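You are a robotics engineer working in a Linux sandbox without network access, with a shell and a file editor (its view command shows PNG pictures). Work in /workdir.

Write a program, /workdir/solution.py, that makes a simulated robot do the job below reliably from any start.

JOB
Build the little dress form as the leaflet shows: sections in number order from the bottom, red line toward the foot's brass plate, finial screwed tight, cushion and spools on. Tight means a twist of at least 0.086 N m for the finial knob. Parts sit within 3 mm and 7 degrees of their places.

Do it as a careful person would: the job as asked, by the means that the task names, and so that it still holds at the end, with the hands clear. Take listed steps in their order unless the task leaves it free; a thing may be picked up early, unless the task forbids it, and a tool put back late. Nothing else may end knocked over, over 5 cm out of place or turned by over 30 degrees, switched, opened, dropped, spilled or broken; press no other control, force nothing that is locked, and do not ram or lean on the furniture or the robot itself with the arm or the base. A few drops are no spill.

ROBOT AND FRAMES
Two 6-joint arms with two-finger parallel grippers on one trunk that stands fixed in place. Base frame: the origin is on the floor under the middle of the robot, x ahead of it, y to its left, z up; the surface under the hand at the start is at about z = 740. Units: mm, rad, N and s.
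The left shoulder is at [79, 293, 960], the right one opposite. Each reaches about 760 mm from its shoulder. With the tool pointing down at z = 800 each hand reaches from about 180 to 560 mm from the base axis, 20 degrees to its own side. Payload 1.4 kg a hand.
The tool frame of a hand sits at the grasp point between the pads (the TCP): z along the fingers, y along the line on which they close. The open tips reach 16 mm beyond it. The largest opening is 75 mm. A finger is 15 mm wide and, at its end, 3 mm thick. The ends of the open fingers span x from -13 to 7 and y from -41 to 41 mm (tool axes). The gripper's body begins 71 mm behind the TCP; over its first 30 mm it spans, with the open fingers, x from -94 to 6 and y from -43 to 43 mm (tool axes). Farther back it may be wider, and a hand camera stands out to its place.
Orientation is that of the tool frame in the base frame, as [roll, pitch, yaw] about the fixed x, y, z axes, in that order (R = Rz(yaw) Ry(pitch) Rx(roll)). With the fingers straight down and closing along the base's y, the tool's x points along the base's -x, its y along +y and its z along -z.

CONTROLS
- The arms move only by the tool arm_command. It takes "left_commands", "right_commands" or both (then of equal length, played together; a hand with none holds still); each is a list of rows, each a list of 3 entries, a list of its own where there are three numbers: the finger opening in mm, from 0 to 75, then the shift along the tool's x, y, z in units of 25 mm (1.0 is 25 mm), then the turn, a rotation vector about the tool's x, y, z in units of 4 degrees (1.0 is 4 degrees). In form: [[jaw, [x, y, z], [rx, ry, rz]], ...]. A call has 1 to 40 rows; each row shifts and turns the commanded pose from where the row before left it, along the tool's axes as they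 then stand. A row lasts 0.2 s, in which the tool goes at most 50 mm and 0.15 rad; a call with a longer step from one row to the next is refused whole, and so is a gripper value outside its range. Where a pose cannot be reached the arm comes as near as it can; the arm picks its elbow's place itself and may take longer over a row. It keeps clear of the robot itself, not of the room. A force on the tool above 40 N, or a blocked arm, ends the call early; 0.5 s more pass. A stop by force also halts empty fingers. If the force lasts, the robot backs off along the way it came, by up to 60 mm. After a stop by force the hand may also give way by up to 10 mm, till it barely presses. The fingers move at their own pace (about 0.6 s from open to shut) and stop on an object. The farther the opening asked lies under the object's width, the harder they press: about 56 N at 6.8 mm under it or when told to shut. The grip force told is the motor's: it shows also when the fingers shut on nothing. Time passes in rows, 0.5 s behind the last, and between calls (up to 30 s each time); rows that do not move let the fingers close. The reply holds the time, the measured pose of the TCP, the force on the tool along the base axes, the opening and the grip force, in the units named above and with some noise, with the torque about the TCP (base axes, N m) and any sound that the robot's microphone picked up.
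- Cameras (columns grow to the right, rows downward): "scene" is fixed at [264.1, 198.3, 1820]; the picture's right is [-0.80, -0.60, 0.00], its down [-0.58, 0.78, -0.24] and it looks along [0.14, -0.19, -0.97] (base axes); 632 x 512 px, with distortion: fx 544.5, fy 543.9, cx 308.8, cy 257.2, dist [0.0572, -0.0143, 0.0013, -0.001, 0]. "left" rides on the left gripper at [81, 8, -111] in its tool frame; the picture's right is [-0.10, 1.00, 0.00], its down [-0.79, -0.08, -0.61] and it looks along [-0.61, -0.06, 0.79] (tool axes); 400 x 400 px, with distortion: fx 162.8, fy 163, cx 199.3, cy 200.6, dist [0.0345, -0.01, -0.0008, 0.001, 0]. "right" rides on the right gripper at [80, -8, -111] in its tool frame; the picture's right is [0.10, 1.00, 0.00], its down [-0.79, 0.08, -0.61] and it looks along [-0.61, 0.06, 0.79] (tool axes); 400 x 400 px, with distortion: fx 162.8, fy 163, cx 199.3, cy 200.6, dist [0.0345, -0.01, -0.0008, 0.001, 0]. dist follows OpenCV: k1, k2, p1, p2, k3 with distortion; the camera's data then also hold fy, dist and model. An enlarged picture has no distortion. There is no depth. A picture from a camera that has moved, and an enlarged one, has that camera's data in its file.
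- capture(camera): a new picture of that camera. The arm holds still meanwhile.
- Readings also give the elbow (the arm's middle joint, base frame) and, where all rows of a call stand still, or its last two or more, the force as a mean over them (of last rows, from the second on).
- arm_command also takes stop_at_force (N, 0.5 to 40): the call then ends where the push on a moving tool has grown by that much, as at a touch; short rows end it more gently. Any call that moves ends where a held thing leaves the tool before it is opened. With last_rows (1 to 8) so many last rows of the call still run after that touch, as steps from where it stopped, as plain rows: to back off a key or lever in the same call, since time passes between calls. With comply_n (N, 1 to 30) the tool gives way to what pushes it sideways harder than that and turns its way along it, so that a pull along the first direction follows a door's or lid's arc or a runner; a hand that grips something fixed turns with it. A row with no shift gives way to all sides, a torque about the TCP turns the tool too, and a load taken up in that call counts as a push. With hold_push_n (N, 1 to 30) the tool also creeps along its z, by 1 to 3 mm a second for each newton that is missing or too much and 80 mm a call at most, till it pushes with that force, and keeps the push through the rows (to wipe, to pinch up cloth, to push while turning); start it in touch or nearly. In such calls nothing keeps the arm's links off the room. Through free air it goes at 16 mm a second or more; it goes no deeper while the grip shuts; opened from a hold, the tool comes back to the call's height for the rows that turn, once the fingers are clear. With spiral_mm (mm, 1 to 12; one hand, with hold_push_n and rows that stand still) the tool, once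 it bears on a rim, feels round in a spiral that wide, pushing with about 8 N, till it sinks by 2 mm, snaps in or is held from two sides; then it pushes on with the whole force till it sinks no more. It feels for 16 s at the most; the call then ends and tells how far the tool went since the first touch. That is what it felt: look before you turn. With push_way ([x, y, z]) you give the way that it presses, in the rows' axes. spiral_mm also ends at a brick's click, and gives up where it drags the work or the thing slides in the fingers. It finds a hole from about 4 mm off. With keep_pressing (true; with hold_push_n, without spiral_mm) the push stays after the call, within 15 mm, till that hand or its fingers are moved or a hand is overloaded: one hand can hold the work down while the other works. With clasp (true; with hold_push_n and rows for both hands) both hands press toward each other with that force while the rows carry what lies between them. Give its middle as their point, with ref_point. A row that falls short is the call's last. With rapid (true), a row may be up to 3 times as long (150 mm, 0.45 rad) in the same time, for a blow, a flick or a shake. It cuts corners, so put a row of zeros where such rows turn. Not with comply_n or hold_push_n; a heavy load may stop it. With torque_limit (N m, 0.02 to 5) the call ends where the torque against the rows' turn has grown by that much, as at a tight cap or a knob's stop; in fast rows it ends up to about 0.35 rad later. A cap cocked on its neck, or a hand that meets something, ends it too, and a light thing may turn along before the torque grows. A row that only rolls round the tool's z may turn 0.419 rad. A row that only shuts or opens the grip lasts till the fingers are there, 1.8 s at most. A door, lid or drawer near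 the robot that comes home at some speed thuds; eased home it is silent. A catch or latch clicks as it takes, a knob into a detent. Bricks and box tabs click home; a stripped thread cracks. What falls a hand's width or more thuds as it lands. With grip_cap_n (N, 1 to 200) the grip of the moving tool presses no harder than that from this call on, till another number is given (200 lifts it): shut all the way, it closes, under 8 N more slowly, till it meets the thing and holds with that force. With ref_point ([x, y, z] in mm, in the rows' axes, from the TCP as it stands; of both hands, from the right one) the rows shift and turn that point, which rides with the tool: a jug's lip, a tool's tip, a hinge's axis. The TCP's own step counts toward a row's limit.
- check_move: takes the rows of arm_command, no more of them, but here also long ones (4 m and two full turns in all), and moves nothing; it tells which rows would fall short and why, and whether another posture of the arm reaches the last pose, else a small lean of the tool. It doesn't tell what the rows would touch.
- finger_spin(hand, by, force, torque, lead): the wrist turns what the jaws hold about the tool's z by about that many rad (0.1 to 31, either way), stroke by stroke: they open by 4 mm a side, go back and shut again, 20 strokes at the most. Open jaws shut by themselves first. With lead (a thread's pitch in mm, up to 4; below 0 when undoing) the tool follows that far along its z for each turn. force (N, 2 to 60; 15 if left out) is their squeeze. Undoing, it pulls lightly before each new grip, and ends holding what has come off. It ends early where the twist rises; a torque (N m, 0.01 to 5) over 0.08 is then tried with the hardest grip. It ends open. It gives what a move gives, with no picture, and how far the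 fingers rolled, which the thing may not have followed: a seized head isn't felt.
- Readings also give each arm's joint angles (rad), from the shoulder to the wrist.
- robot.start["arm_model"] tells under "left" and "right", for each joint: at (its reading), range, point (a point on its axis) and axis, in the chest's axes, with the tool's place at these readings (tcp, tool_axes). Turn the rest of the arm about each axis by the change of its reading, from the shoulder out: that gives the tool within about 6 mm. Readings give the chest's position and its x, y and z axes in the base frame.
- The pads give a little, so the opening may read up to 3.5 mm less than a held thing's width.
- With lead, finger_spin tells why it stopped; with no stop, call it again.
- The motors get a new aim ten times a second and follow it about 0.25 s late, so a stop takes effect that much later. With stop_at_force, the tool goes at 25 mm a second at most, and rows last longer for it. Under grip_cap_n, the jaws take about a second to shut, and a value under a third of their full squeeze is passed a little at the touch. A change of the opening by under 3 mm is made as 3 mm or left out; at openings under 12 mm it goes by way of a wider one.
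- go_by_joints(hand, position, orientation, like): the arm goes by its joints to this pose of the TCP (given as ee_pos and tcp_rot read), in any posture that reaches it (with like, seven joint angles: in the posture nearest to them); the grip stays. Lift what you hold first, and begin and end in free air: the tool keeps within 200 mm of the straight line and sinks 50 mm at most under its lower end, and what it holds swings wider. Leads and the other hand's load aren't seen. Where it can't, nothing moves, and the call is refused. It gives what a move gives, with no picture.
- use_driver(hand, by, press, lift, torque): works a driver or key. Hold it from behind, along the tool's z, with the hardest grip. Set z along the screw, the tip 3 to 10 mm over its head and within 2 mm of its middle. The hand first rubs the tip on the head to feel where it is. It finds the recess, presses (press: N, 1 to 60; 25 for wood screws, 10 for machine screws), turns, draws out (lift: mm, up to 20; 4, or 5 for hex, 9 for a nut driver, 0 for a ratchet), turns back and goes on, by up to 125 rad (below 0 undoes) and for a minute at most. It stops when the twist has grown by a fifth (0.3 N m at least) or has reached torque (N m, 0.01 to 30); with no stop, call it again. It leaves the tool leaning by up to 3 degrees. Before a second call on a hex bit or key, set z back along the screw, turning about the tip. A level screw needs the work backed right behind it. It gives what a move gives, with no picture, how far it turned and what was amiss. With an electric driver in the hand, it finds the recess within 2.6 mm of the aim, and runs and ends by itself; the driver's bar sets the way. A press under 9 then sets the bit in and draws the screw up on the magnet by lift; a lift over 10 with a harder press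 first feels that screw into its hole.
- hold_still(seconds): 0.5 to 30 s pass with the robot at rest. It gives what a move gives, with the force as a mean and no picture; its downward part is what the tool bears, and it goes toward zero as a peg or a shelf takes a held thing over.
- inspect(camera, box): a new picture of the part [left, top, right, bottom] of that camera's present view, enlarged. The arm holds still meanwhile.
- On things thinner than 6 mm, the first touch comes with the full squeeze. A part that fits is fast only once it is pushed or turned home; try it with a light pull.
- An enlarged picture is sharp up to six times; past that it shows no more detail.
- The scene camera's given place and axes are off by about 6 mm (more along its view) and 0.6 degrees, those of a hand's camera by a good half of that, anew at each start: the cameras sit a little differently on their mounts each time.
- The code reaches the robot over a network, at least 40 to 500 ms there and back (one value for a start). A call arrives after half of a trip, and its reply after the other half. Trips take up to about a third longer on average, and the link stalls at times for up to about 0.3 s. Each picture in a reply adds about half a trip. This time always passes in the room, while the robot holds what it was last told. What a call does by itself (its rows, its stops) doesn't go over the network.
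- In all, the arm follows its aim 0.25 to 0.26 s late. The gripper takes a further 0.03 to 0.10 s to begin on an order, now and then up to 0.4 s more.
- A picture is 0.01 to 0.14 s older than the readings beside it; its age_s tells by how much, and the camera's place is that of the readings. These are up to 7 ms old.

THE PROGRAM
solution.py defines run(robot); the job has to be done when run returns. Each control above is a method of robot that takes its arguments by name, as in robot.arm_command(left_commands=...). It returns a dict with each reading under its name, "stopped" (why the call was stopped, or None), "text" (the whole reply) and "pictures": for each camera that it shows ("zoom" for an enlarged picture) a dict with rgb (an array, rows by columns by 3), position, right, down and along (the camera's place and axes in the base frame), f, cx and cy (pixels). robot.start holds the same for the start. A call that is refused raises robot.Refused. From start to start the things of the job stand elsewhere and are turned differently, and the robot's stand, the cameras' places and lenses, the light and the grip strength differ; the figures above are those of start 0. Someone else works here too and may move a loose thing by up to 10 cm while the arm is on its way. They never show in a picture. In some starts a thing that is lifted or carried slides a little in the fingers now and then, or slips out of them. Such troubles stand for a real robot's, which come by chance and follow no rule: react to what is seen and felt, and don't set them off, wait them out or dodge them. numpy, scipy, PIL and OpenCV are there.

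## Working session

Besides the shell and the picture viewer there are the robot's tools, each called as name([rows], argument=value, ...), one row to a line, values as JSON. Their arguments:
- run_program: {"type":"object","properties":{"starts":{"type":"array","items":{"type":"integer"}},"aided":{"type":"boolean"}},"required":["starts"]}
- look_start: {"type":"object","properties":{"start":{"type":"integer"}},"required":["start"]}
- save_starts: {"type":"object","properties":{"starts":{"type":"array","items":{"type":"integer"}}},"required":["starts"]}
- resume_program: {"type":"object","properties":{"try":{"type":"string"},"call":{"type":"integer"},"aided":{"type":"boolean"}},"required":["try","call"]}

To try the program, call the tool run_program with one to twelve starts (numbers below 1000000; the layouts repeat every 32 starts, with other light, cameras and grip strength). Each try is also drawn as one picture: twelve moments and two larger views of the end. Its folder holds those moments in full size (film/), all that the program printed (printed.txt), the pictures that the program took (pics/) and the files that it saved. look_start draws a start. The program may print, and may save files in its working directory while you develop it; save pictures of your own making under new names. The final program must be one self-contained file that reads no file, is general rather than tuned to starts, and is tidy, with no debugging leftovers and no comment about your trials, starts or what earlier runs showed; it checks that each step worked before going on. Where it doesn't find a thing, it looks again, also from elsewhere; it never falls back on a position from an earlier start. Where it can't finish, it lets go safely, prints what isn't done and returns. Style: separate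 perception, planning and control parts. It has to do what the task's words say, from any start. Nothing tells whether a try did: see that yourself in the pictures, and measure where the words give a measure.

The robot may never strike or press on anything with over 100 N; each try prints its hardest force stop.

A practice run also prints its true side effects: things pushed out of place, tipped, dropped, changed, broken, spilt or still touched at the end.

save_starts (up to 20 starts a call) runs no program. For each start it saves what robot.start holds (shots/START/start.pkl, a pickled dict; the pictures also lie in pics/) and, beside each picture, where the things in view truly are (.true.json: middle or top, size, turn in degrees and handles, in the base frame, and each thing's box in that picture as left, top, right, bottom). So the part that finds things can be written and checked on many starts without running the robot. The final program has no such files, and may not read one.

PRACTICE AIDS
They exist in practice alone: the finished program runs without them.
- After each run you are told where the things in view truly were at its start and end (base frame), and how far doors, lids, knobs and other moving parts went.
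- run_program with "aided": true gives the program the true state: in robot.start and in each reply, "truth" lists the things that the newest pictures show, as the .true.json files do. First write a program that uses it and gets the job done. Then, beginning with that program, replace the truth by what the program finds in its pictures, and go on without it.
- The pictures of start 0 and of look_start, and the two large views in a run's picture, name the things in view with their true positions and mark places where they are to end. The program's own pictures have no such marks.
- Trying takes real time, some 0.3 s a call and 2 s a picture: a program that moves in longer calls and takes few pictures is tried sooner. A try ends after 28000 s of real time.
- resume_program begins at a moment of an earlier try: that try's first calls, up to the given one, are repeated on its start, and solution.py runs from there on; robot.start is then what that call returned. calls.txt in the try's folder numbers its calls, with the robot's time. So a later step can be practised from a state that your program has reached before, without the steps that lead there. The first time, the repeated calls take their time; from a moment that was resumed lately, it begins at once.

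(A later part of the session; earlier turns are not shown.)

run_program(starts=[28,29,30,31,418,421,422,424,428,434,440,443])

```text
start 28: the program ran to its end; ended at 961 s after 612 calls; force stops 0; side effects: none; picture: runs/049_start28/film.png
truly, at the start (base frame, mm): iron foot middle [498.0, 40.0, 763.0], turned -90.0 degrees; pin cushion ring middle [565.0, 218.0, 750.0], turned -9.0 degrees; turned pole middle [642.0, 329.0, 786.0], turned 178.0 degrees; hem board middle [363.0, 51.0, 753.0], turned -164.0 degrees; hem section middle [333.0, -263.0, 754.0], turned 166.0 degrees; hip section middle [353.0, 188.0, 754.0], turned 166.0 degrees; seat section middle [383.0, -108.0, 754.0], turned 75.0 degrees; belly section middle [590.0, 418.0, 754.0], turned 59.0 degrees; waist section middle [628.0, -303.0, 754.0], turned 176.0 degrees; rib section middle [354.0, 422.0, 755.0], turned 72.0 degrees; bust section middle [466.0, -247.0, 754.0], turned 60.0 degrees; shoulder section middle [482.0, 207.0, 763.0], turned -102.0 degrees; neck piece middle [635.0, -4.0, 749.0], turned 6.0 degrees; short thread spool middle [620.0, -115.0, 756.0], turned 114.0 degrees; short thread spool middle [488.0, -381.0, 756.0], turned -114.0 degrees; finial knob middle [765.0, -332.0, 754.0], turned -113.0 degrees
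truly, at the end (base frame, mm): iron foot middle [344.0, -4.0, 763.0], turned -91.0 degrees; pin cushion ring middle [344.0, -3.0, 762.0], turned -117.0 degrees; turned pole middle [581.0, 159.0, 752.0], turned 135.0 degrees; hem board middle [378.0, -422.0, 753.0], turned 159.0 degrees; hem section middle [333.0, -263.0, 754.0], turned 166.0 degrees; hip section middle [318.0, 258.0, 754.0], turned 72.0 degrees; seat section middle [418.0, 317.0, 755.0], turned 103.0 degrees; belly section middle [482.0, 440.0, 754.0], turned 19.0 degrees; waist section middle [628.0, -303.0, 754.0], turned 176.0 degrees; rib section middle [354.0, 422.0, 755.0], turned 72.0 degrees; bust section middle [475.0, -242.0, 754.0], turned -71.0 degrees; shoulder section middle [482.0, 207.0, 763.0], turned -102.0 degrees; neck piece middle [635.0, -4.0, 749.0], turned 6.0 degrees; short thread spool middle [346.0, 57.0, 768.0], turned 138.0 degrees; short thread spool middle [343.0, -67.0, 768.0], turned -58.0 degrees; finial knob middle [579.0, -402.0, 754.0], turned -164.0 degrees
Setback: the fingers didn't close on the pole
Not finished: not on the form: pole, hem board, section 1, section 2, section 3, section 4, section 5, section 6, section 7, shoulder, neck, finial.

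start 29: the program ran to its end; ended at 1926 s after 925 calls; force stops 0; side effects: none; picture: runs/049_start29/film.png
truly, at the start (base frame, mm): iron foot middle [473.0, -58.0, 763.0], turned -86.0 degrees; pin cushion ring middle [606.0, 83.0, 750.0], turned -44.0 degrees; turned pole middle [482.0, 371.0, 786.0], turned 70.0 degrees; hem board middle [331.0, -41.0, 753.0], turned 108.0 degrees; hem section middle [335.0, -368.0, 755.0], turned 0.0 degrees; hip section middle [340.0, 111.0, 754.0], turned 172.0 degrees; seat section middle [345.0, -249.0, 754.0], turned -104.0 degrees; belly section middle [394.0, 197.0, 754.0], turned -1.0 degrees; waist section middle [441.0, -350.0, 754.0], turned -175.0 degrees; rib section middle [366.0, 301.0, 754.0], turned -112.0 degrees; bust section middle [521.0, -461.0, 754.0], turned -70.0 degrees; shoulder section middle [485.0, 138.0, 763.0], turned 71.0 degrees; neck piece middle [447.0, -207.0, 749.0], turned -141.0 degrees; short thread spool middle [630.0, -99.0, 756.0], turned -179.0 degrees; short thread spool middle [447.0, -415.0, 756.0], turned -106.0 degrees; finial knob middle [563.0, -347.0, 754.0], turned -44.0 degrees
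truly, at the end (base frame, mm): iron foot middle [340.0, 2.0, 763.0], turned -90.0 degrees; pin cushion ring middle [340.0, 3.0, 762.0], turned -90.0 degrees; turned pole middle [341.0, 2.0, 800.0], turned 0.0 degrees; hem board middle [342.0, 2.0, 847.0], turned -90.0 degrees; hem section middle [343.0, 2.0, 866.0], turned -91.0 degrees; hip section middle [343.0, 2.0, 887.0], turned -91.0 degrees; seat section middle [342.0, 2.0, 908.0], turned -90.0 degrees; belly section middle [341.0, 2.0, 929.0], turned -90.0 degrees; waist section middle [340.0, 2.0, 950.0], turned -91.0 degrees; rib section middle [336.0, 1.0, 971.0], turned -90.0 degrees; bust section middle [336.0, 2.0, 992.0], turned -90.0 degrees; shoulder section middle [340.0, 2.0, 1022.0], turned -90.0 degrees; neck piece middle [340.0, 2.0, 1028.0], turned -123.0 degrees; short thread spool middle [340.0, 64.0, 768.0], turned -143.0 degrees; short thread spool middle [340.0, -61.0, 768.0], turned 13.0 degrees; finial knob middle [341.0, 2.0, 1051.0], turned 19.0 degrees
The dress form is built and its finial is tight.

start 30: the program ran to its end; ended at 1259 s after 707 calls; force stops 0; side effects: none; picture: runs/049_start30/film.png
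truly, at the start (base frame, mm): iron foot middle [512.0, 19.0, 763.0], turned -177.0 degrees; pin cushion ring middle [608.0, 398.0, 750.0], turned -1.0 degrees; turned pole middle [681.0, 192.0, 786.0], turned 78.0 degrees; hem board middle [548.0, 206.0, 753.0], turned -32.0 degrees; hem section middle [392.0, -277.0, 754.0], turned -148.0 degrees; hip section middle [352.0, 115.0, 754.0], turned 116.0 degrees; seat section middle [510.0, -137.0, 754.0], turned 154.0 degrees; belly section middle [463.0, 395.0, 754.0], turned 178.0 degrees; waist section middle [342.0, -46.0, 755.0], turned -101.0 degrees; rib section middle [338.0, 264.0, 754.0], turned -173.0 degrees; bust section middle [664.0, -178.0, 754.0], turned -94.0 degrees; shoulder section middle [445.0, 237.0, 763.0], turned -89.0 degrees; neck piece middle [673.0, 65.0, 749.0], turned -27.0 degrees; short thread spool middle [325.0, -122.0, 756.0], turned -6.0 degrees; short thread spool middle [491.0, -409.0, 756.0], turned 96.0 degrees; finial knob middle [488.0, -290.0, 754.0], turned 134.0 degrees
truly, at the end (base frame, mm): iron foot middle [337.0, -4.0, 763.0], turned -91.0 degrees; pin cushion ring middle [336.0, -4.0, 762.0], turned -107.0 degrees; hem section middle [338.0, -5.0, 866.0], turned -89.0 degrees; hip section middle [338.0, -5.0, 887.0], turned -89.0 degrees; seat section middle [337.0, -5.0, 908.0], turned -88.0 degrees; belly section middle [336.0, -5.0, 929.0], turned -88.0 degrees; waist section middle [328.0, -11.0, 957.0], turned -85.0 degrees; rib section middle [339.0, 253.0, 755.0], turned 71.0 degrees; bust section middle [567.0, -343.0, 754.0], turned -165.0 degrees; shoulder section middle [445.0, 237.0, 763.0], turned -89.0 degrees; neck piece middle [673.0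, 65.0, 749.0], turned -27.0 degrees; short thread spool middle [338.0, 57.0, 768.0], turned -17.0 degrees; short thread spool middle [336.0, -67.0, 768.0], turned 144.0 degrees; finial knob middle [488.0, -290.0, 754.0], turned 134.0 degrees; pearl middle [388.0, 547.0, 750.0], turned -90.0 degrees; short diamond point middle [398.0, 660.0, 788.0], turned -90.0 degrees
Setback: the section 5 doesn't show where it should
Setback: the section 5 isn't where it was
Setback: no hand can take the section 5
Setback: no hand can take the section 5
Setback: no hand can take the section 5
Setback: no hand can take the section 5
Setback: no hand can take the section 5
Setback: no hand can take the section 5
Setback: no hand can take the section 5
Not finished: not on the form: section 5, section 6, section 7, shoulder, neck, finial.

start 31: the program ran to its end; ended at 1626 s after 939 calls; force stops 0; side effects: none; picture: runs/049_start31/film.png
truly, at the start (base frame, mm): iron foot middle [545.0, -7.0, 763.0], turned 160.0 degrees; pin cushion ring middle [551.0, 166.0, 750.0], turned -48.0 degrees; turned pole middle [485.0, 290.0, 786.0], turned 53.0 degrees; hem board middle [420.0, -175.0, 753.0], turned 22.0 degrees; hem section middle [430.0, -449.0, 754.0], turned -10.0 degrees; hip section middle [329.0, 170.0, 754.0], turned 75.0 degrees; seat section middle [431.0, -338.0, 755.0], turned -102.0 degrees; belly section middle [325.0, 281.0, 754.0], turned 157.0 degrees; waist section middle [317.0, -340.0, 754.0], turned 48.0 degrees; rib section middle [664.0, 262.0, 754.0], turned -159.0 degrees; bust section middle [613.0, -232.0, 754.0], turned 152.0 degrees; shoulder section middle [438.0, 139.0, 763.0], turned -163.0 degrees; neck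 piece middle [523.0, -163.0, 749.0], turned -61.0 degrees; short thread spool middle [362.0, 53.0, 756.0], turned 164.0 degrees; short thread spool middle [571.0, -351.0, 756.0], turned -3.0 degrees; finial knob middle [635.0, -400.0, 754.0], turned -23.0 degrees
truly, at the end (base frame, mm): iron foot middle [345.0, 0.0, 763.0], turned 90.0 degrees; pin cushion ring middle [345.0, 1.0, 762.0], turned -147.0 degrees; turned pole middle [345.0, 1.0, 800.0], turned 0.0 degrees; hem board middle [345.0, 1.0, 847.0], turned 89.0 degrees; hem section middle [344.0, 1.0, 866.0], turned 89.0 degrees; hip section middle [344.0, 0.0, 887.0], turned 88.0 degrees; seat section middle [344.0, 0.0, 908.0], turned 88.0 degrees; belly section middle [346.0, 1.0, 929.0], turned 88.0 degrees; waist section middle [348.0, 1.0, 950.0], turned 89.0 degrees; rib section middle [351.0, 0.0, 971.0], turned 90.0 degrees; bust section middle [351.0, 0.0, 992.0], turned 89.0 degrees; shoulder section middle [347.0, 0.0, 1022.0], turned 89.0 degrees; neck piece middle [346.0, 0.0, 1028.0], turned -37.0 degrees; short thread spool middle [346.0, -62.0, 768.0], turned -166.0 degrees; short thread spool middle [345.0, 62.0, 768.0], turned 59.0 degrees; finial knob middle [346.0, 0.0, 1051.0], turned 44.0 degrees
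Setback: the blue spool isn't where it was
The dress form is built and its finial is tight.

start 418: the program ran to its end; ended at 1719 s after 964 calls; force stops 0; side effects: none; picture: runs/049_start418/film.png
truly, at the start (base frame, mm): iron foot middle [502.0, 49.0, 763.0], turned -92.0 degrees; pin cushion ring middle [592.0, 213.0, 750.0], turned -11.0 degrees; turned pole middle [693.0, 352.0, 786.0], turned -66.0 degrees; hem board middle [363.0, 18.0, 753.0], turned -152.0 degrees; hem section middle [444.0, -265.0, 754.0], turned 130.0 degrees; hip section middle [322.0, 343.0, 754.0], turned -48.0 degrees; seat section middle [338.0, -155.0, 754.0], turned 174.0 degrees; belly section middle [623.0, 90.0, 754.0], turned 70.0 degrees; waist section middle [312.0, -351.0, 754.0], turned 151.0 degrees; rib section middle [556.0, 418.0, 755.0], turned 70.0 degrees; bust section middle [622.0, -190.0, 754.0], turned -89.0 degrees; shoulder section middle [431.0, 277.0, 763.0], turned 110.0 degrees; neck piece middle [390.0, -86.0, 749.0], turned -100.0 degrees; short thread spool middle [551.0, -252.0, 756.0], turned 49.0 degrees; short thread spool middle [737.0, -183.0, 756.0], turned -64.0 degrees; finial knob middle [350.0, -243.0, 754.0], turned -60.0 degrees
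truly, at the end (base frame, mm): iron foot middle [345.0, -7.0, 763.0], turned -91.0 degrees; pin cushion ring middle [346.0, -6.0, 762.0], turned -104.0 degrees; turned pole middle [345.0, -7.0, 800.0], turned 179.0 degrees; hem board middle [346.0, -8.0, 847.0], turned -90.0 degrees; hem section middle [347.0, -8.0, 866.0], turned -91.0 degrees; hip section middle [347.0, -8.0, 887.0], turned -91.0 degrees; seat section middle [347.0, -8.0, 908.0], turned -92.0 degrees; belly section middle [345.0, -8.0, 929.0], turned -91.0 degrees; waist section middle [343.0, -8.0, 950.0], turned -91.0 degrees; rib section middle [340.0, -8.0, 971.0], turned -91.0 degrees; bust section middle [340.0, -8.0, 992.0], turned -91.0 degrees; shoulder section middle [343.0, -7.0, 1022.0], turned -91.0 degrees; neck piece middle [344.0, -7.0, 1028.0], turned -73.0 degrees; short thread spool middle [347.0, 55.0, 768.0], turned 104.0 degrees; short thread spool middle [344.0, -70.0, 768.0], turned -11.0 degrees; finial knob middle [344.0, -8.0, 1051.0], turned -30.0 degrees
The dress form is built and its finial is tight.

start 421: the program ran to its end; ended at 1629 s after 968 calls; force stops 0; side effects: none; picture: runs/049_start421/film.png
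truly, at the start (base frame, mm): iron foot middle [500.0, -123.0, 763.0], turned -90.0 degrees; pin cushion ring middle [573.0, 22.0, 750.0], turned 150.0 degrees; turned pole middle [473.0, 283.0, 786.0], turned -158.0 degrees; hem board middle [352.0, -123.0, 753.0], turned -101.0 degrees; hem section middle [454.0, -504.0, 754.0], turned 16.0 degrees; hip section middle [347.0, 39.0, 754.0], turned 131.0 degrees; seat section middle [341.0, -309.0, 754.0], turned 146.0 degrees; belly section middle [438.0, 173.0, 754.0], turned 15.0 degrees; waist section middle [353.0, -510.0, 755.0], turned -105.0 degrees; rib section middle [331.0, 193.0, 754.0], turned 51.0 degrees; bust section middle [440.0, -315.0, 754.0], turned -90.0 degrees; shoulder section middle [463.0, 58.0, 763.0], turned -121.0 degrees; neck piece middle [597.0, -167.0, 749.0], turned 170.0 degrees; short thread spool middle [621.0, -98.0, 756.0], turned -53.0 degrees; short thread spool middle [514.0, -289.0, 756.0], turned 150.0 degrees; finial knob middle [659.0, -434.0, 754.0], turned -129.0 degrees
truly, at the end (base frame, mm): iron foot middle [339.0, 6.0, 763.0], turned -89.0 degrees; pin cushion ring middle [339.0, 7.0, 762.0], turned 119.0 degrees; turned pole middle [340.0, 6.0, 800.0], turned 91.0 degrees; hem board middle [341.0, 6.0, 847.0], turned -89.0 degrees; hem section middle [342.0, 7.0, 866.0], turned -89.0 degrees; hip section middle [342.0, 7.0, 887.0], turned -90.0 degrees; seat section middle [342.0, 7.0, 908.0], turned -89.0 degrees; belly section middle [340.0, 7.0, 929.0], turned -89.0 degrees; waist section middle [338.0, 7.0, 950.0], turned -89.0 degrees; rib section middle [335.0, 6.0, 971.0], turned -89.0 degrees; bust section middle [335.0, 6.0, 992.0], turned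 -89.0 degrees; shoulder section middle [338.0, 6.0, 1022.0], turned -89.0 degrees; neck piece middle [338.0, 6.0, 1028.0], turned -86.0 degrees; short thread spool middle [339.0, 67.0, 768.0], turned 11.0 degrees; short thread spool middle [340.0, -56.0, 768.0], turned -154.0 degrees; finial knob middle [339.0, 6.0, 1051.0], turned -41.0 degrees
Setback: stopped in row 3 (right hand): the held thing left the tool; the commanded pose is now the measured one
Setback: stopped in row 9 (right hand): the held thing left the tool; the commanded pose is now the measured one
The dress form is built and its finial is tight.

start 422: the program ran to its end; ended at 1858 s after 933 calls; force stops 0; side effects: none; picture: runs/049_start422/film.png
truly, at the start (base frame, mm): iron foot middle [484.0, 47.0, 763.0], turned -82.0 degrees; pin cushion ring middle [456.0, 192.0, 750.0], turned -105.0 degrees; turned pole middle [487.0, 324.0, 786.0], turned -176.0 degrees; hem board middle [357.0, -8.0, 753.0], turned -111.0 degrees; hem section middle [560.0, -379.0, 754.0], turned -111.0 degrees; hip section middle [321.0, 162.0, 754.0], turned -115.0 degrees; seat section middle [369.0, -105.0, 754.0], turned 174.0 degrees; belly section middle [393.0, 452.0, 754.0], turned -155.0 degrees; waist section middle [407.0, -291.0, 755.0], turned -44.0 degrees; rib section middle [325.0, 305.0, 754.0], turned -131.0 degrees; bust section middle [497.0, -110.0, 754.0], turned -75.0 degrees; shoulder section middle [622.0, 129.0, 763.0], turned -110.0 degrees; neck piece middle [463.0, -195.0, 749.0], turned -109.0 degrees; short thread spool middle [609.0, 34.0, 756.0], turned -61.0 degrees; short thread spool middle [677.0, -73.0, 756.0], turned 60.0 degrees;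 finial knob middle [647.0, -196.0, 754.0], turned -114.0 degrees
truly, at the end (base frame, mm): iron foot middle [344.0, -5.0, 763.0], turned -91.0 degrees; pin cushion ring middle [343.0, -5.0, 762.0], turned -166.0 degrees; turned pole middle [344.0, -5.0, 800.0], turned 89.0 degrees; hem board middle [346.0, -5.0, 847.0], turned -90.0 degrees; hem section middle [347.0, -5.0, 866.0], turned -90.0 degrees; hip section middle [347.0, -5.0, 887.0], turned -90.0 degrees; seat section middle [347.0, -5.0, 908.0], turned -90.0 degrees; belly section middle [345.0, -5.0, 929.0], turned -91.0 degrees; waist section middle [343.0, -5.0, 950.0], turned -91.0 degrees; rib section middle [340.0, -5.0, 971.0], turned -91.0 degrees; bust section middle [340.0, -6.0, 992.0], turned -91.0 degrees; shoulder section middle [343.0, -5.0, 1022.0], turned -91.0 degrees; neck piece middle [344.0, -5.0, 1028.0], turned -57.0 degrees; short thread spool middle [345.0, 57.0, 768.0], turned -79.0 degrees; short thread spool middle [344.0, -67.0, 768.0], turned 150.0 degrees; finial knob middle [344.0, -5.0, 1051.0], turned -55.0 degrees
The dress form is built and its finial is tight.

start 424: the program ran to its end; ended at 1883 s after 1015 calls; force stops 0; side effects: none; picture: runs/049_start424/film.png
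truly, at the start (base frame, mm): iron foot middle [517.0, -151.0, 763.0], turned 156.0 degrees; pin cushion ring middle [320.0, 30.0, 750.0], turned 74.0 degrees; turned pole middle [443.0, 152.0, 786.0], turned -176.0 degrees; hem board middle [328.0, -79.0, 753.0], turned 42.0 degrees; hem section middle [574.0, -488.0, 754.0], turned 82.0 degrees; hip section middle [276.0, 153.0, 754.0], turned -143.0 degrees; seat section middle [300.0, -200.0, 754.0], turned -60.0 degrees; belly section middle [455.0, 276.0, 754.0], turned 37.0 degrees; waist section middle [346.0, -363.0, 755.0], turned -103.0 degrees; rib section middle [648.0, 193.0, 754.0], turned 157.0 degrees; bust section middle [515.0, -354.0, 754.0], turned 149.0 degrees; shoulder section middle [449.0, 31.0, 763.0], turned -135.0 degrees; neck piece middle [545.0, -16.0, 749.0], turned -146.0 degrees; short thread spool middle [249.0, -452.0, 756.0], turned -173.0 degrees; short thread spool middle [489.0, -457.0, 756.0], turned 76.0 degrees; finial knob middle [645.0, -382.0, 754.0], turned -177.0 degrees
truly, at the end (base frame, mm): iron foot middle [351.0, 6.0, 763.0], turned -90.0 degrees; pin cushion ring middle [351.0, 5.0, 762.0], turned 135.0 degrees; turned pole middle [351.0, 7.0, 800.0], turned 90.0 degrees; hem board middle [353.0, 7.0, 847.0], turned -89.0 degrees; hem section middle [354.0, 7.0, 866.0], turned -89.0 degrees; hip section middle [354.0, 7.0, 887.0], turned -90.0 degrees; seat section middle [353.0, 7.0, 908.0], turned -90.0 degrees; belly section middle [352.0, 8.0, 929.0], turned -90.0 degrees; waist section middle [350.0, 8.0, 950.0], turned -90.0 degrees; rib section middle [347.0, 7.0, 971.0], turned -90.0 degrees; bust section middle [347.0, 7.0, 992.0], turned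 -89.0 degrees; shoulder section middle [350.0, 7.0, 1022.0], turned -89.0 degrees; neck piece middle [351.0, 7.0, 1028.0], turned -126.0 degrees; short thread spool middle [351.0, 68.0, 768.0], turned -23.0 degrees; short thread spool middle [352.0, -56.0, 768.0], turned 156.0 degrees; finial knob middle [351.0, 7.0, 1051.0], turned -165.0 degrees
Setback: the hem board isn't where it was
The dress form is built and its finial is tight.

start 428: the program ran to its end; ended at 1695 s after 951 calls; force stops 0; side effects: none; picture: runs/049_start428/film.png
truly, at the start (base frame, mm): iron foot middle [514.0, 27.0, 763.0], turned -85.0 degrees; pin cushion ring middle [637.0, 79.0, 750.0], turned -147.0 degrees; turned pole middle [476.0, 372.0, 786.0], turned 65.0 degrees; hem board middle [373.0, -241.0, 753.0], turned 131.0 degrees; hem section middle [434.0, -430.0, 754.0], turned 163.0 degrees; hip section middle [330.0, 60.0, 754.0], turned 35.0 degrees; seat section middle [320.0, -389.0, 755.0], turned 137.0 degrees; belly section middle [674.0, 314.0, 754.0], turned -103.0 degrees; waist section middle [601.0, -185.0, 754.0], turned -53.0 degrees; rib section middle [393.0, 375.0, 754.0], turned -10.0 degrees; bust section middle [332.0, -118.0, 754.0], turned 14.0 degrees; shoulder section middle [381.0, 184.0, 763.0], turned 4.0 degrees; neck piece middle [615.0, -396.0, 749.0], turned 171.0 degrees; short thread spool middle [626.0, -268.0, 756.0], turned 101.0 degrees; short thread spool middle [458.0, -260.0, 756.0], turned -142.0 degrees; finial knob middle [655.0, 1.0, 754.0], turned 43.0 degrees
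truly, at the end (base frame, mm): iron foot middle [348.0, -1.0, 763.0], turned -91.0 degrees; pin cushion ring middle [349.0, 0.0, 762.0], turned 133.0 degrees; turned pole middle [349.0, -2.0, 800.0], turned -1.0 degrees; hem board middle [350.0, -2.0, 847.0], turned -90.0 degrees; hem section middle [351.0, -2.0, 866.0], turned -90.0 degrees; hip section middle [351.0, -2.0, 887.0], turned -90.0 degrees; seat section middle [351.0, -3.0, 908.0], turned -90.0 degrees; belly section middle [349.0, -3.0, 929.0], turned -91.0 degrees; waist section middle [348.0, -3.0, 950.0], turned -90.0 degrees; rib section middle [344.0, -3.0, 971.0], turned -91.0 degrees; bust section middle [344.0, -2.0, 992.0], turned -91.0 degrees; shoulder section middle [348.0, -2.0, 1022.0], turned -91.0 degrees; neck piece middle [348.0, -2.0, 1028.0], turned -124.0 degrees; short thread spool middle [350.0, 61.0, 768.0], turned 138.0 degrees; short thread spool middle [348.0, -64.0, 768.0], turned -102.0 degrees; finial knob middle [349.0, -2.0, 1051.0], turned 22.0 degrees
The dress form is built and its finial is tight.

start 434: the program ran to its end; ended at 1882 s after 969 calls; force stops 0; side effects: none; picture: runs/049_start434/film.png
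truly, at the start (base frame, mm): iron foot middle [452.0, -68.0, 763.0], turned -94.0 degrees; pin cushion ring middle [618.0, 217.0, 750.0], turned -10.0 degrees; turned pole middle [544.0, 18.0, 786.0], turned 176.0 degrees; hem board middle [280.0, -155.0, 753.0], turned -117.0 degrees; hem section middle [584.0, -471.0, 755.0], turned 0.0 degrees; hip section middle [312.0, -2.0, 754.0], turned 48.0 degrees; seat section middle [352.0, -314.0, 754.0], turned 37.0 degrees; belly section middle [417.0, 238.0, 754.0], turned -165.0 degrees; waist section middle [288.0, -500.0, 754.0], turned -18.0 degrees; rib section middle [322.0, 304.0, 754.0], turned 83.0 degrees; bust section middle [479.0, -224.0, 754.0], turned 175.0 degrees; shoulder section middle [368.0, 140.0, 763.0], turned -49.0 degrees; neck piece middle [559.0, -56.0, 749.0], turned -5.0 degrees; short thread spool middle [515.0, -309.0, 756.0], turned 94.0 degrees; short thread spool middle [585.0, -350.0, 756.0], turned -20.0 degrees; finial knob middle [568.0, -140.0, 754.0], turned 48.0 degrees
truly, at the end (base frame, mm): iron foot middle [341.0, 2.0, 763.0], turned -90.0 degrees; pin cushion ring middle [341.0, 3.0, 762.0], turned -61.0 degrees; turned pole middle [341.0, 2.0, 800.0], turned 90.0 degrees; hem board middle [343.0, 3.0, 847.0], turned -91.0 degrees; hem section middle [343.0, 3.0, 866.0], turned -92.0 degrees; hip section middle [343.0, 2.0, 887.0], turned -92.0 degrees; seat section middle [343.0, 2.0, 908.0], turned -91.0 degrees; belly section middle [341.0, 3.0, 929.0], turned -90.0 degrees; waist section middle [340.0, 2.0, 950.0], turned -91.0 degrees; rib section middle [337.0, 2.0, 971.0], turned -91.0 degrees; bust section middle [337.0, 2.0, 992.0], turned -91.0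 degrees; shoulder section middle [340.0, 1.0, 1022.0], turned -91.0 degrees; neck piece middle [342.0, 2.0, 1028.0], turned 12.0 degrees; short thread spool middle [342.0, 63.0, 768.0], turned 141.0 degrees; short thread spool middle [341.0, -61.0, 768.0], turned 25.0 degrees; finial knob middle [341.0, 1.0, 1051.0], turned 104.0 degrees
Setback: the section 5 doesn't sit right
The dress form is built and its finial is tight.

start 440: the program ran to its end; ended at 1835 s after 1055 calls; force stops 0; side effects: none; picture: runs/049_start440/film.png
truly, at the start (base frame, mm): iron foot middle [466.0, 18.0, 763.0], turned -107.0 degrees; pin cushion ring middle [634.0, 24.0, 750.0], turned -152.0 degrees; turned pole middle [323.0, 117.0, 786.0], turned 41.0 degrees; hem board middle [321.0, 212.0, 753.0], turned 132.0 degrees; hem section middle [445.0, -254.0, 754.0], turned 85.0 degrees; hip section middle [633.0, 158.0, 754.0], turned 49.0 degrees; seat section middle [318.0, -196.0, 754.0], turned -60.0 degrees; belly section middle [489.0, 351.0, 754.0], turned -173.0 degrees; waist section middle [424.0, -367.0, 755.0], turned 19.0 degrees; rib section middle [334.0, 401.0, 754.0], turned -176.0 degrees; bust section middle [610.0, -96.0, 754.0], turned 127.0 degrees; shoulder section middle [503.0, 204.0, 763.0], turned -52.0 degrees; neck piece middle [664.0, -259.0, 749.0], turned 119.0 degrees; short thread spool middle [608.0, -199.0, 756.0], turned -36.0 degrees; short thread spool middle [508.0, -384.0, 756.0], turned -167.0 degrees; finial knob middle [555.0, -259.0, 754.0], turned -126.0 degrees
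truly, at the end (base frame, mm): iron foot middle [339.0, -1.0, 763.0], turned -90.0 degrees; pin cushion ring middle [339.0, -1.0, 762.0], turned 150.0 degrees; turned pole middle [339.0, -1.0, 800.0], turned 0.0 degrees; hem board middle [340.0, -1.0, 847.0], turned -89.0 degrees; hem section middle [341.0, -1.0, 866.0], turned -89.0 degrees; hip section middle [342.0, 0.0, 887.0], turned -89.0 degrees; seat section middle [341.0, 0.0, 908.0], turned -89.0 degrees; belly section middle [340.0, 0.0, 929.0], turned -90.0 degrees; waist section middle [339.0, 0.0, 950.0], turned -90.0 degrees; rib section middle [335.0, 1.0, 971.0], turned -90.0 degrees; bust section middle [335.0, 0.0, 992.0], turned -90.0 degrees; shoulder section middle [338.0, 0.0, 1022.0], turned -90.0 degrees; neck piece middle [339.0, 0.0, 1028.0], turned 164.0 degrees; short thread spool middle [340.0, 61.0, 768.0], turned -21.0 degrees; short thread spool middle [339.0, -64.0, 768.0], turned -118.0 degrees; finial knob middle [339.0, 0.0, 1051.0], turned -55.0 degrees
Setback: stopped in row 11 (right hand): the held thing left the tool; the commanded pose is now the measured one
The dress form is built and its finial is tight.

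start 443: the program ran to its end; ended at 1608 s after 917 calls; force stops 0; side effects: none; picture: runs/049_start443/film.png
truly, at the start (base frame, mm): iron foot middle [509.0, -124.0, 763.0], turned -95.0 degrees; pin cushion ring middle [346.0, 174.0, 750.0], turned 146.0 degrees; turned pole middle [515.0, 46.0, 786.0], turned -40.0 degrees; hem board middle [360.0, -187.0, 753.0], turned 11.0 degrees; hem section middle [377.0, -477.0, 754.0], turned -157.0 degrees; hip section middle [324.0, -12.0, 754.0], turned -162.0 degrees; seat section middle [577.0, -438.0, 755.0], turned 130.0 degrees; belly section middle [308.0, 314.0, 754.0], turned -85.0 degrees; waist section middle [562.0, -325.0, 754.0], turned -84.0 degrees; rib section middle [452.0, 221.0, 754.0], turned -77.0 degrees; bust section middle [473.0, -284.0, 754.0], turned 72.0 degrees; shoulder section middle [467.0, 115.0, 763.0], turned -167.0 degrees; neck piece middle [596.0, 5.0, 749.0], turned 45.0 degrees; short thread spool middle [691.0, -352.0, 756.0], turned -150.0 degrees; short thread spool middle [516.0, -529.0, 756.0], turned -104.0 degrees; finial knob middle [352.0, -342.0, 754.0], turned 72.0 degrees
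truly, at the end (base frame, mm): iron foot middle [336.0, -5.0, 763.0], turned -90.0 degrees; pin cushion ring middle [336.0, -6.0, 762.0], turned 98.0 degrees; turned pole middle [337.0, -5.0, 800.0], turned -90.0 degrees; hem board middle [338.0, -5.0, 847.0], turned -90.0 degrees; hem section middle [339.0, -4.0, 866.0], turned -89.0 degrees; hip section middle [339.0, -4.0, 887.0], turned -90.0 degrees; seat section middle [339.0, -4.0, 908.0], turned -90.0 degrees; belly section middle [337.0, -4.0, 929.0], turned -90.0 degrees; waist section middle [336.0, -4.0, 950.0], turned -90.0 degrees; rib section middle [332.0, -3.0, 971.0], turned -90.0 degrees; bust section middle [332.0, -3.0, 992.0], turned -90.0 degrees; shoulder section middle [336.0, -4.0, 1022.0], turned -90.0 degrees; neck piece middle [337.0, -4.0, 1028.0], turned -1.0 degrees; short thread spool middle [336.0, 56.0, 768.0], turned -117.0 degrees; short thread spool middle [337.0, -68.0, 768.0], turned -29.0 degrees; finial knob middle [337.0, -4.0, 1051.0], turned 101.0 degrees
The dress form is built and its finial is tight.
```

View /workdir/runs/049_start28/film.png

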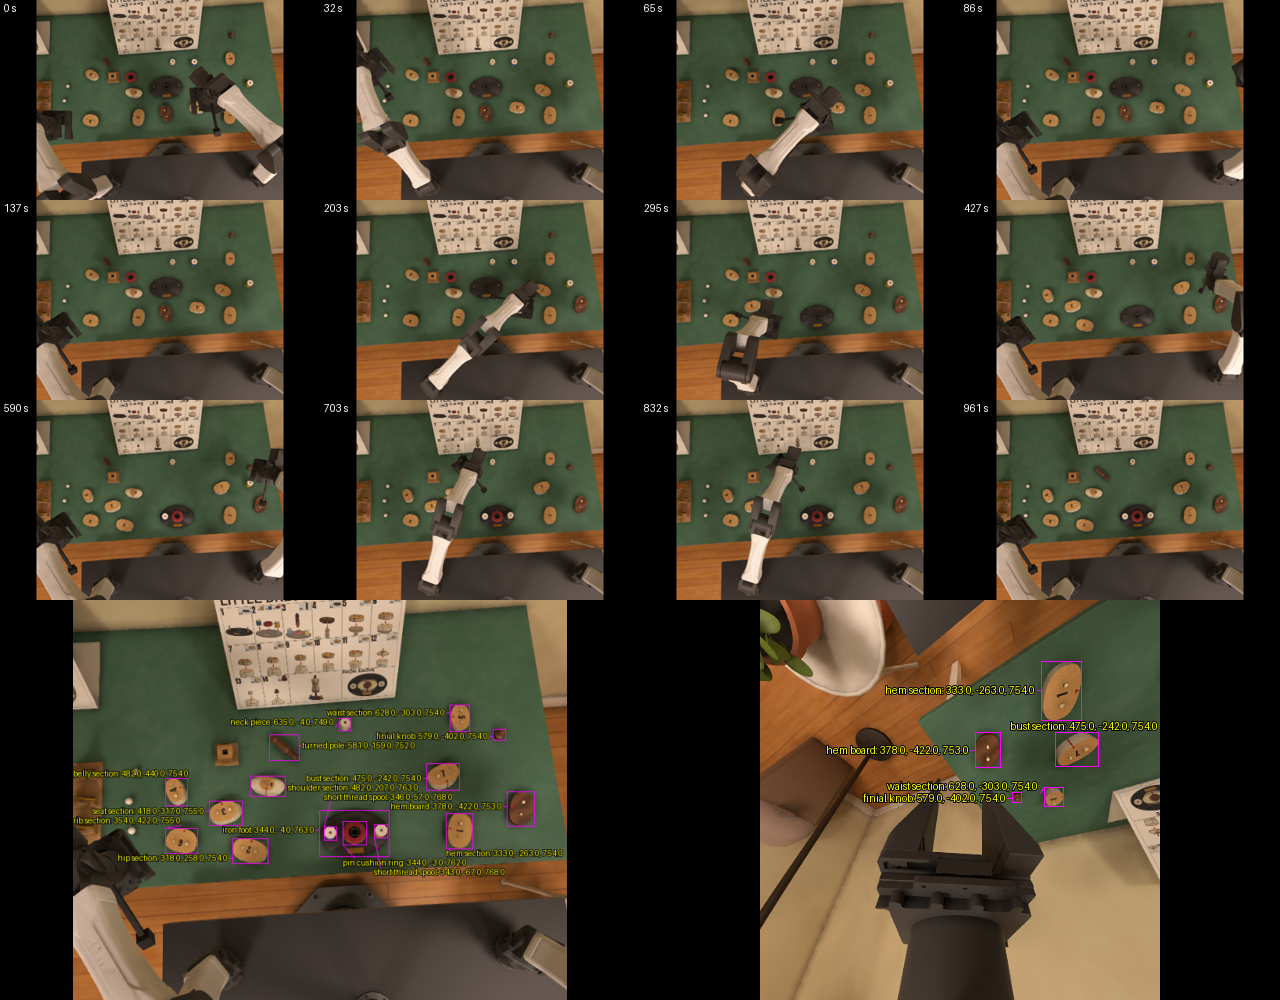

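```bash
cd /workdir; tail -22 runs/049_start28/calls.txt | cut -c1-200; ls runs/049_start28/pics | tail -12; ls runs/049_start28; cat tmp/last.py; cat tmp/replay.py | head -60
```

```text
591 932.0 s arm_command
592 933.4 s arm_command
593 933.4 s inspect
594 934.4 s arm_command
595 935.4 s arm_command
596 939.3 s arm_command
597 940.7 s arm_command
598 942.1 s arm_command
599 942.1 s inspect
600 944.2 s arm_command
601 944.9 s go_by_joints
602 945.0 s capture
603 945.1 s inspect
604 949.8 s arm_command
605 951.4 s arm_command
606 952.4 s arm_command
607 953.7 s arm_command
608 955.5 s arm_command
609 955.6 s capture
610 955.7 s inspect
611 960.6 s arm_command
612 961.3 s go_by_joints
647_zoom.json
647_zoom.png
653_zoom.json
653_zoom.png
656_left.json
656_left.png
657_zoom.json
657_zoom.png
663_left.json
663_left.png
664_zoom.json
664_zoom.png
calls.txt
film
film.png
pics
printed.txt
solution.py
import sys,glob,cv2,numpy as np
# last.py out run:first:count ...   (picture indices as in the log's p-number; negative = from the end)
ims=[]
for a in sys.argv[1:]:
    run,i,n=a.split(':'); i=int(i); n=int(n)
    d=glob.glob('/workdir/runs/'+run.replace('/','_start'))[0]
    fs=sorted([f for f in glob.glob(d+'/pics/*.png') if not f.split('/')[-1].startswith('000_')],key=lambda f:int(f.split('/')[-1].split('_')[0]))
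    i=len(fs)+i if i<0 else i-1
    for k in range(i,min(i+n,len(fs))):
        im=cv2.resize(cv2.imread(fs[k]),(380,380),interpolation=cv2.INTER_AREA); im=(255*(im/255.)**0.75).astype(np.uint8); cv2.putText(im,'%s p%d'%(run,k+1),(4,16),0,0.55,(0,255,255),2); ims.append(im)
cols=min(len(ims),4 if len(ims)!=6 else 3)
while len(ims)%cols: ims.append(np.zeros_like(ims[0]))
cv2.imwrite('/workdir/tmp/o.png',np.vstack([np.hstack(ims[i:i+cols]) for i in range(0,len(ims),cols)]))
"""offline replay of a recorded try from a checkpoint:  from replay import *; job,r=load('024/10',380,src)"""
import sys,os,glob,pickle,numpy as np,cv2
class Done(BaseException): pass
class Stub:
    class Refused(Exception): pass
    def __init__(s,d,call,stop=10**9):
        s.L=pickle.load(open(d+'/log.pkl','rb')); s.i=call; s.stop=stop
        s.fs=sorted([f for f in glob.glob(d+'/pics/*.png') if not f.split('/')[-1].startswith('000_')],key=lambda f:int(f.split('/')[-1].split('_')[0]))
        s.p=sum(1 for n,k,r in s.L[1:call+1] if r.get('pictures'))
        s.start=pickle.load(open('/workdir/shots/0/start.pkl','rb'))
        for c,p in s.L[0][2]['pictures'].items(): s.start['pictures'][c].update({k:v for k,v in p.items() if k!='rgb'})
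        s.start.update({k:v for k,v in s.L[0][2].items() if k!='pictures'})
    def __getattr__(s,name):
        if name.startswith('__'): raise AttributeError(name)
        def call(**k):
            s.i+=1
            if s.i>=len(s.L) or s.i>s.stop: raise Done('end')
            n,kk,r=s.L[s.i]
            if n!=name: raise Done('diverged at %d: %s vs %s'%(s.i,n,name))
            if r.get('pictures'):
                for c in r['pictures']: r['pictures'][c]['rgb']=cv2.imread(s.fs[s.p])[:,:,::-1].copy()
                s.p+=1
            return r
        return call
def load(run,call,src='/workdir/src',stop=10**9,quiet=False):
    sys.path.insert(0,src)
    import z_dev as Z
    d='/workdir/runs/'+run.replace('/','_start')
    cks=sorted(f for f in glob.glob(d+'/ck_*') if int(f.split('ck_')[1][:4])<=call)
    n=int(cks[-1].split('ck_')[1][:4]) if cks else 0
    stub=Stub(d,n,stop); r=Z.Dev(stub); r.n=n; r.pic=stub.p
    Z.DEV.update(robot=r,out=open('/dev/null','w') if quiet else sys.stdout)
    for m in list(sys.modules.values()):
        if (getattr(m,'__file__','') or '').startswith(src) and hasattr(m,'note'): m.note=Z._note
    job=Z.DEV['job']=Z.Job(r)
    if cks: Z.restore(job,cks[-1])
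    return job,r,Z
def go(job,survey=False):
    try:
        if survey: job.survey()
        job.work()
    except Done as e: print('DONE',e)
```

```bash
cd /workdir && grep -n "capture\|inspect" runs/049_start28/calls.txt | awk '{print NR": "$0}' | awk '$3>560 && $3<760' | cut -d: -f1,3 | tr '\n' ';' | cut -c1-1500; echo; python3 tmp/last.py 049/30:-16:16; cp tmp/o.png tmp/o30.png
```

```text
137:353 560.9 s inspect;138:357 573.5 s inspect;139:361 577.5 s inspect;140:366 590.5 s inspect;141:367 590.6 s capture;142:371 601.1 s inspect;143:374 605.1 s inspect;144:377 610.4 s inspect;145:378 610.5 s inspect;146:380 615.2 s inspect;147:385 631.7 s inspect;148:389 635.5 s inspect;149:395 646.6 s inspect;150:396 646.7 s capture;151:400 657.7 s inspect;152:409 670.1 s capture;153:410 670.2 s inspect;154:411 670.5 s inspect;155:414 674.8 s inspect;156:415 674.9 s capture;157:419 685.5 s inspect;158:425 694.4 s inspect;159:429 704.9 s capture;160:430 705.0 s inspect;161:437 716.4 s capture;162:438 716.6 s inspect;163:441 721.2 s inspect;164:442 721.4 s capture;165:445 727.8 s inspect;166:448 730.9 s inspect;167:451 733.5 s capture;168:452 733.7 s inspect;169:459 748.0 s capture;170:460 748.1 s inspect;171:464 753.9 s inspect;172:465 754.1 s capture;
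```

View /workdir/tmp/o30.png

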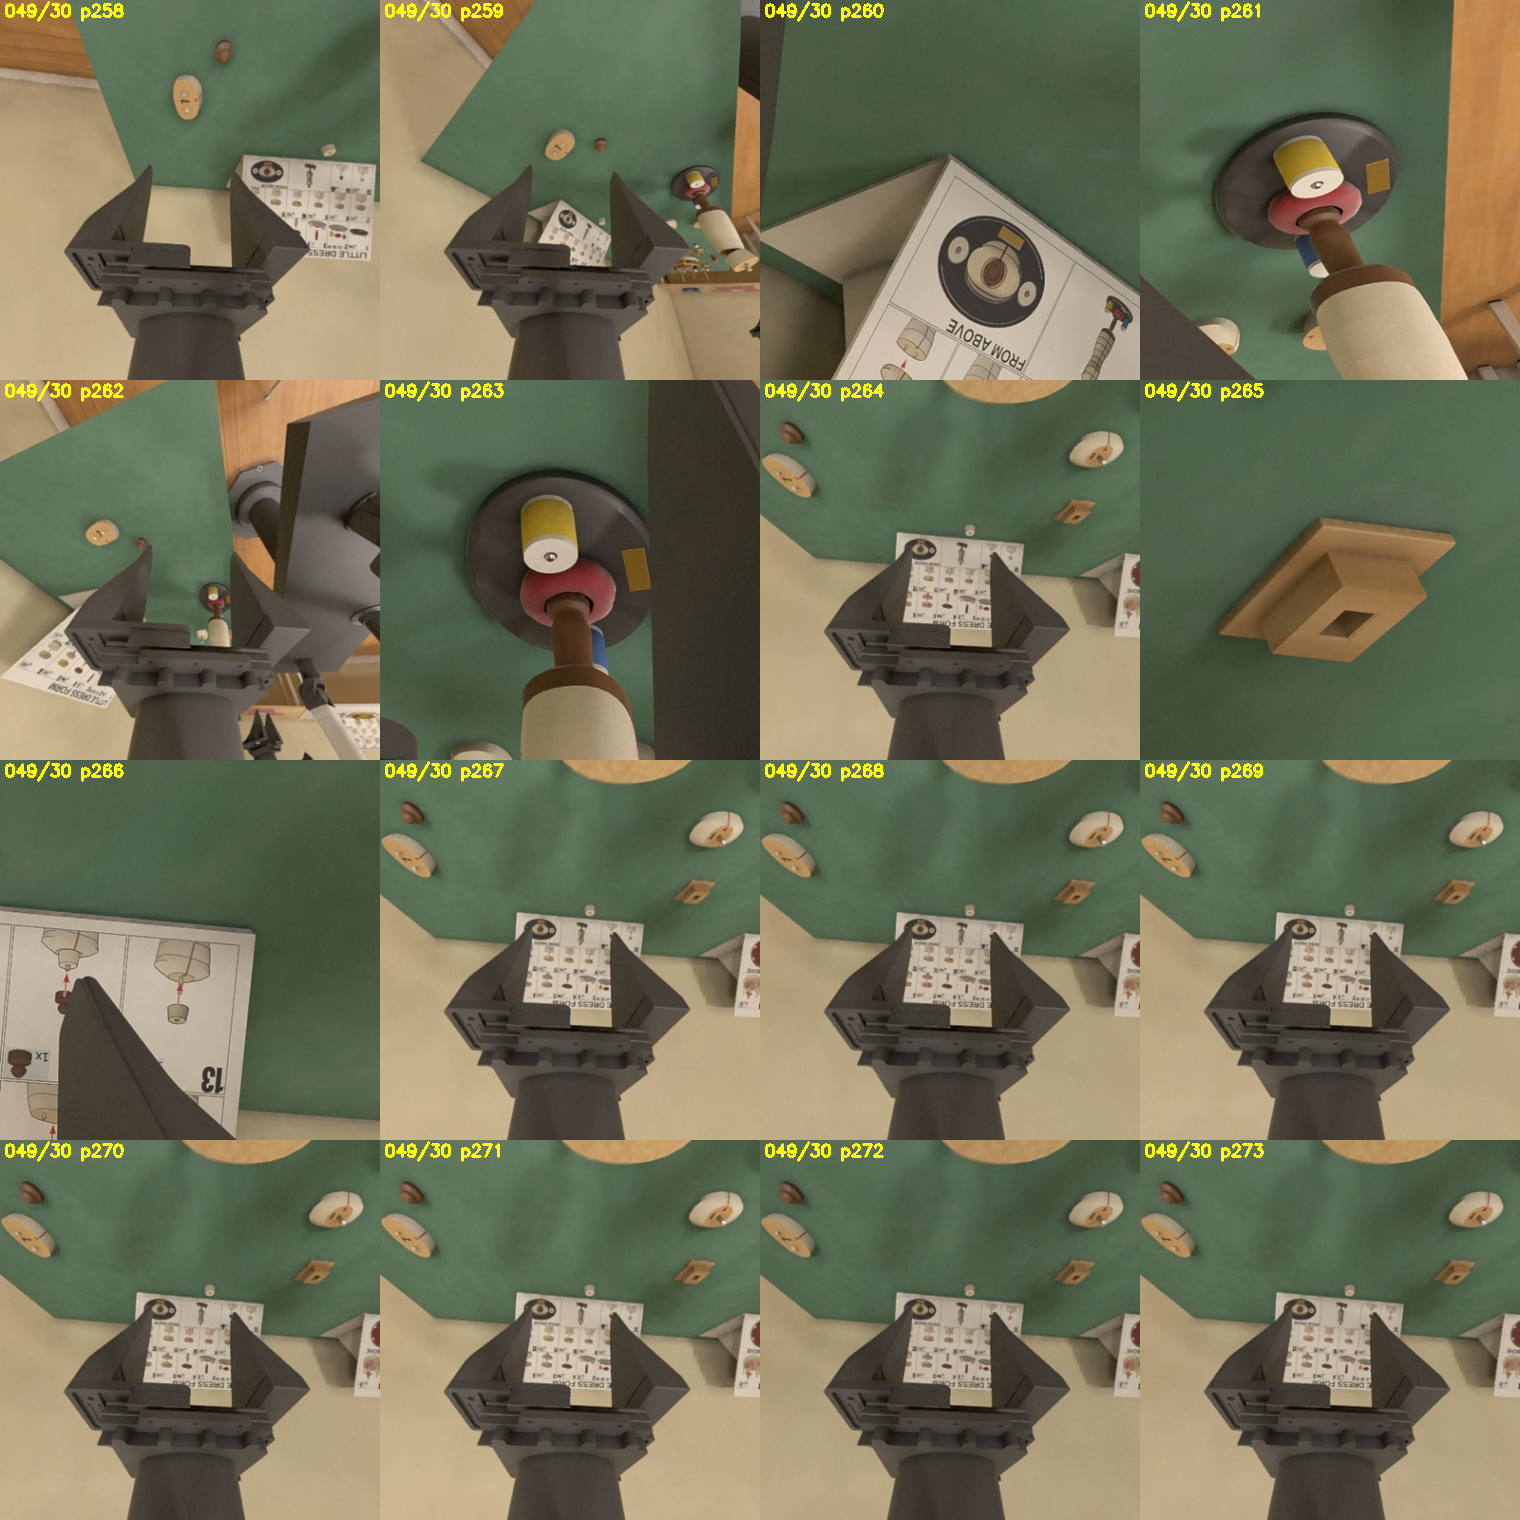

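```bash
cd /workdir && python3 tmp/last.py 049/28:151:16; cp tmp/o.png tmp/o28.png; grep -n "capture\|inspect" runs/049_start30/calls.txt | awk '{print NR": "$0}' | awk '$3>1040 && $3<1190' | cut -d: -f1,3 | tr '\n' ';' | sed 's/ s inspect/i/g; s/ s capture/C/g' | cut -c1-1500
```

```text
212:567 1043.6i;213:570 1050.2i;214:571 1050.5i;215:573 1055.5i;216:575 1059.9i;217:579 1071.5i;218:582 1078.3i;219:584 1082.7i;220:589 1099.0i;221:593 1103.4i;222:596 1107.3C;223:601 1120.5i;224:603 1122.2C;225:604 1122.6i;226:605 1123.8i;227:608 1128.2C;228:609 1128.5i;229:610 1129.7i;230:613 1135.0C;231:616 1138.8C;232:617 1139.1i;233:618 1140.2i;234:619 1141.4i;235:623 1147.3C;236:624 1147.6i;237:628 1154.6C;238:632 1161.5C;239:635 1166.1C;240:636 1166.5i;241:637 1167.6i;242:638 1168.5i;243:639 1169.4i;244:640 1170.5i;245:643 1175.2C;246:644 1175.6i;247:645 1176.8i;248:648 1182.0C;249:649 1182.4i;250:650 1183.5i;251:654 1189.7C;
```

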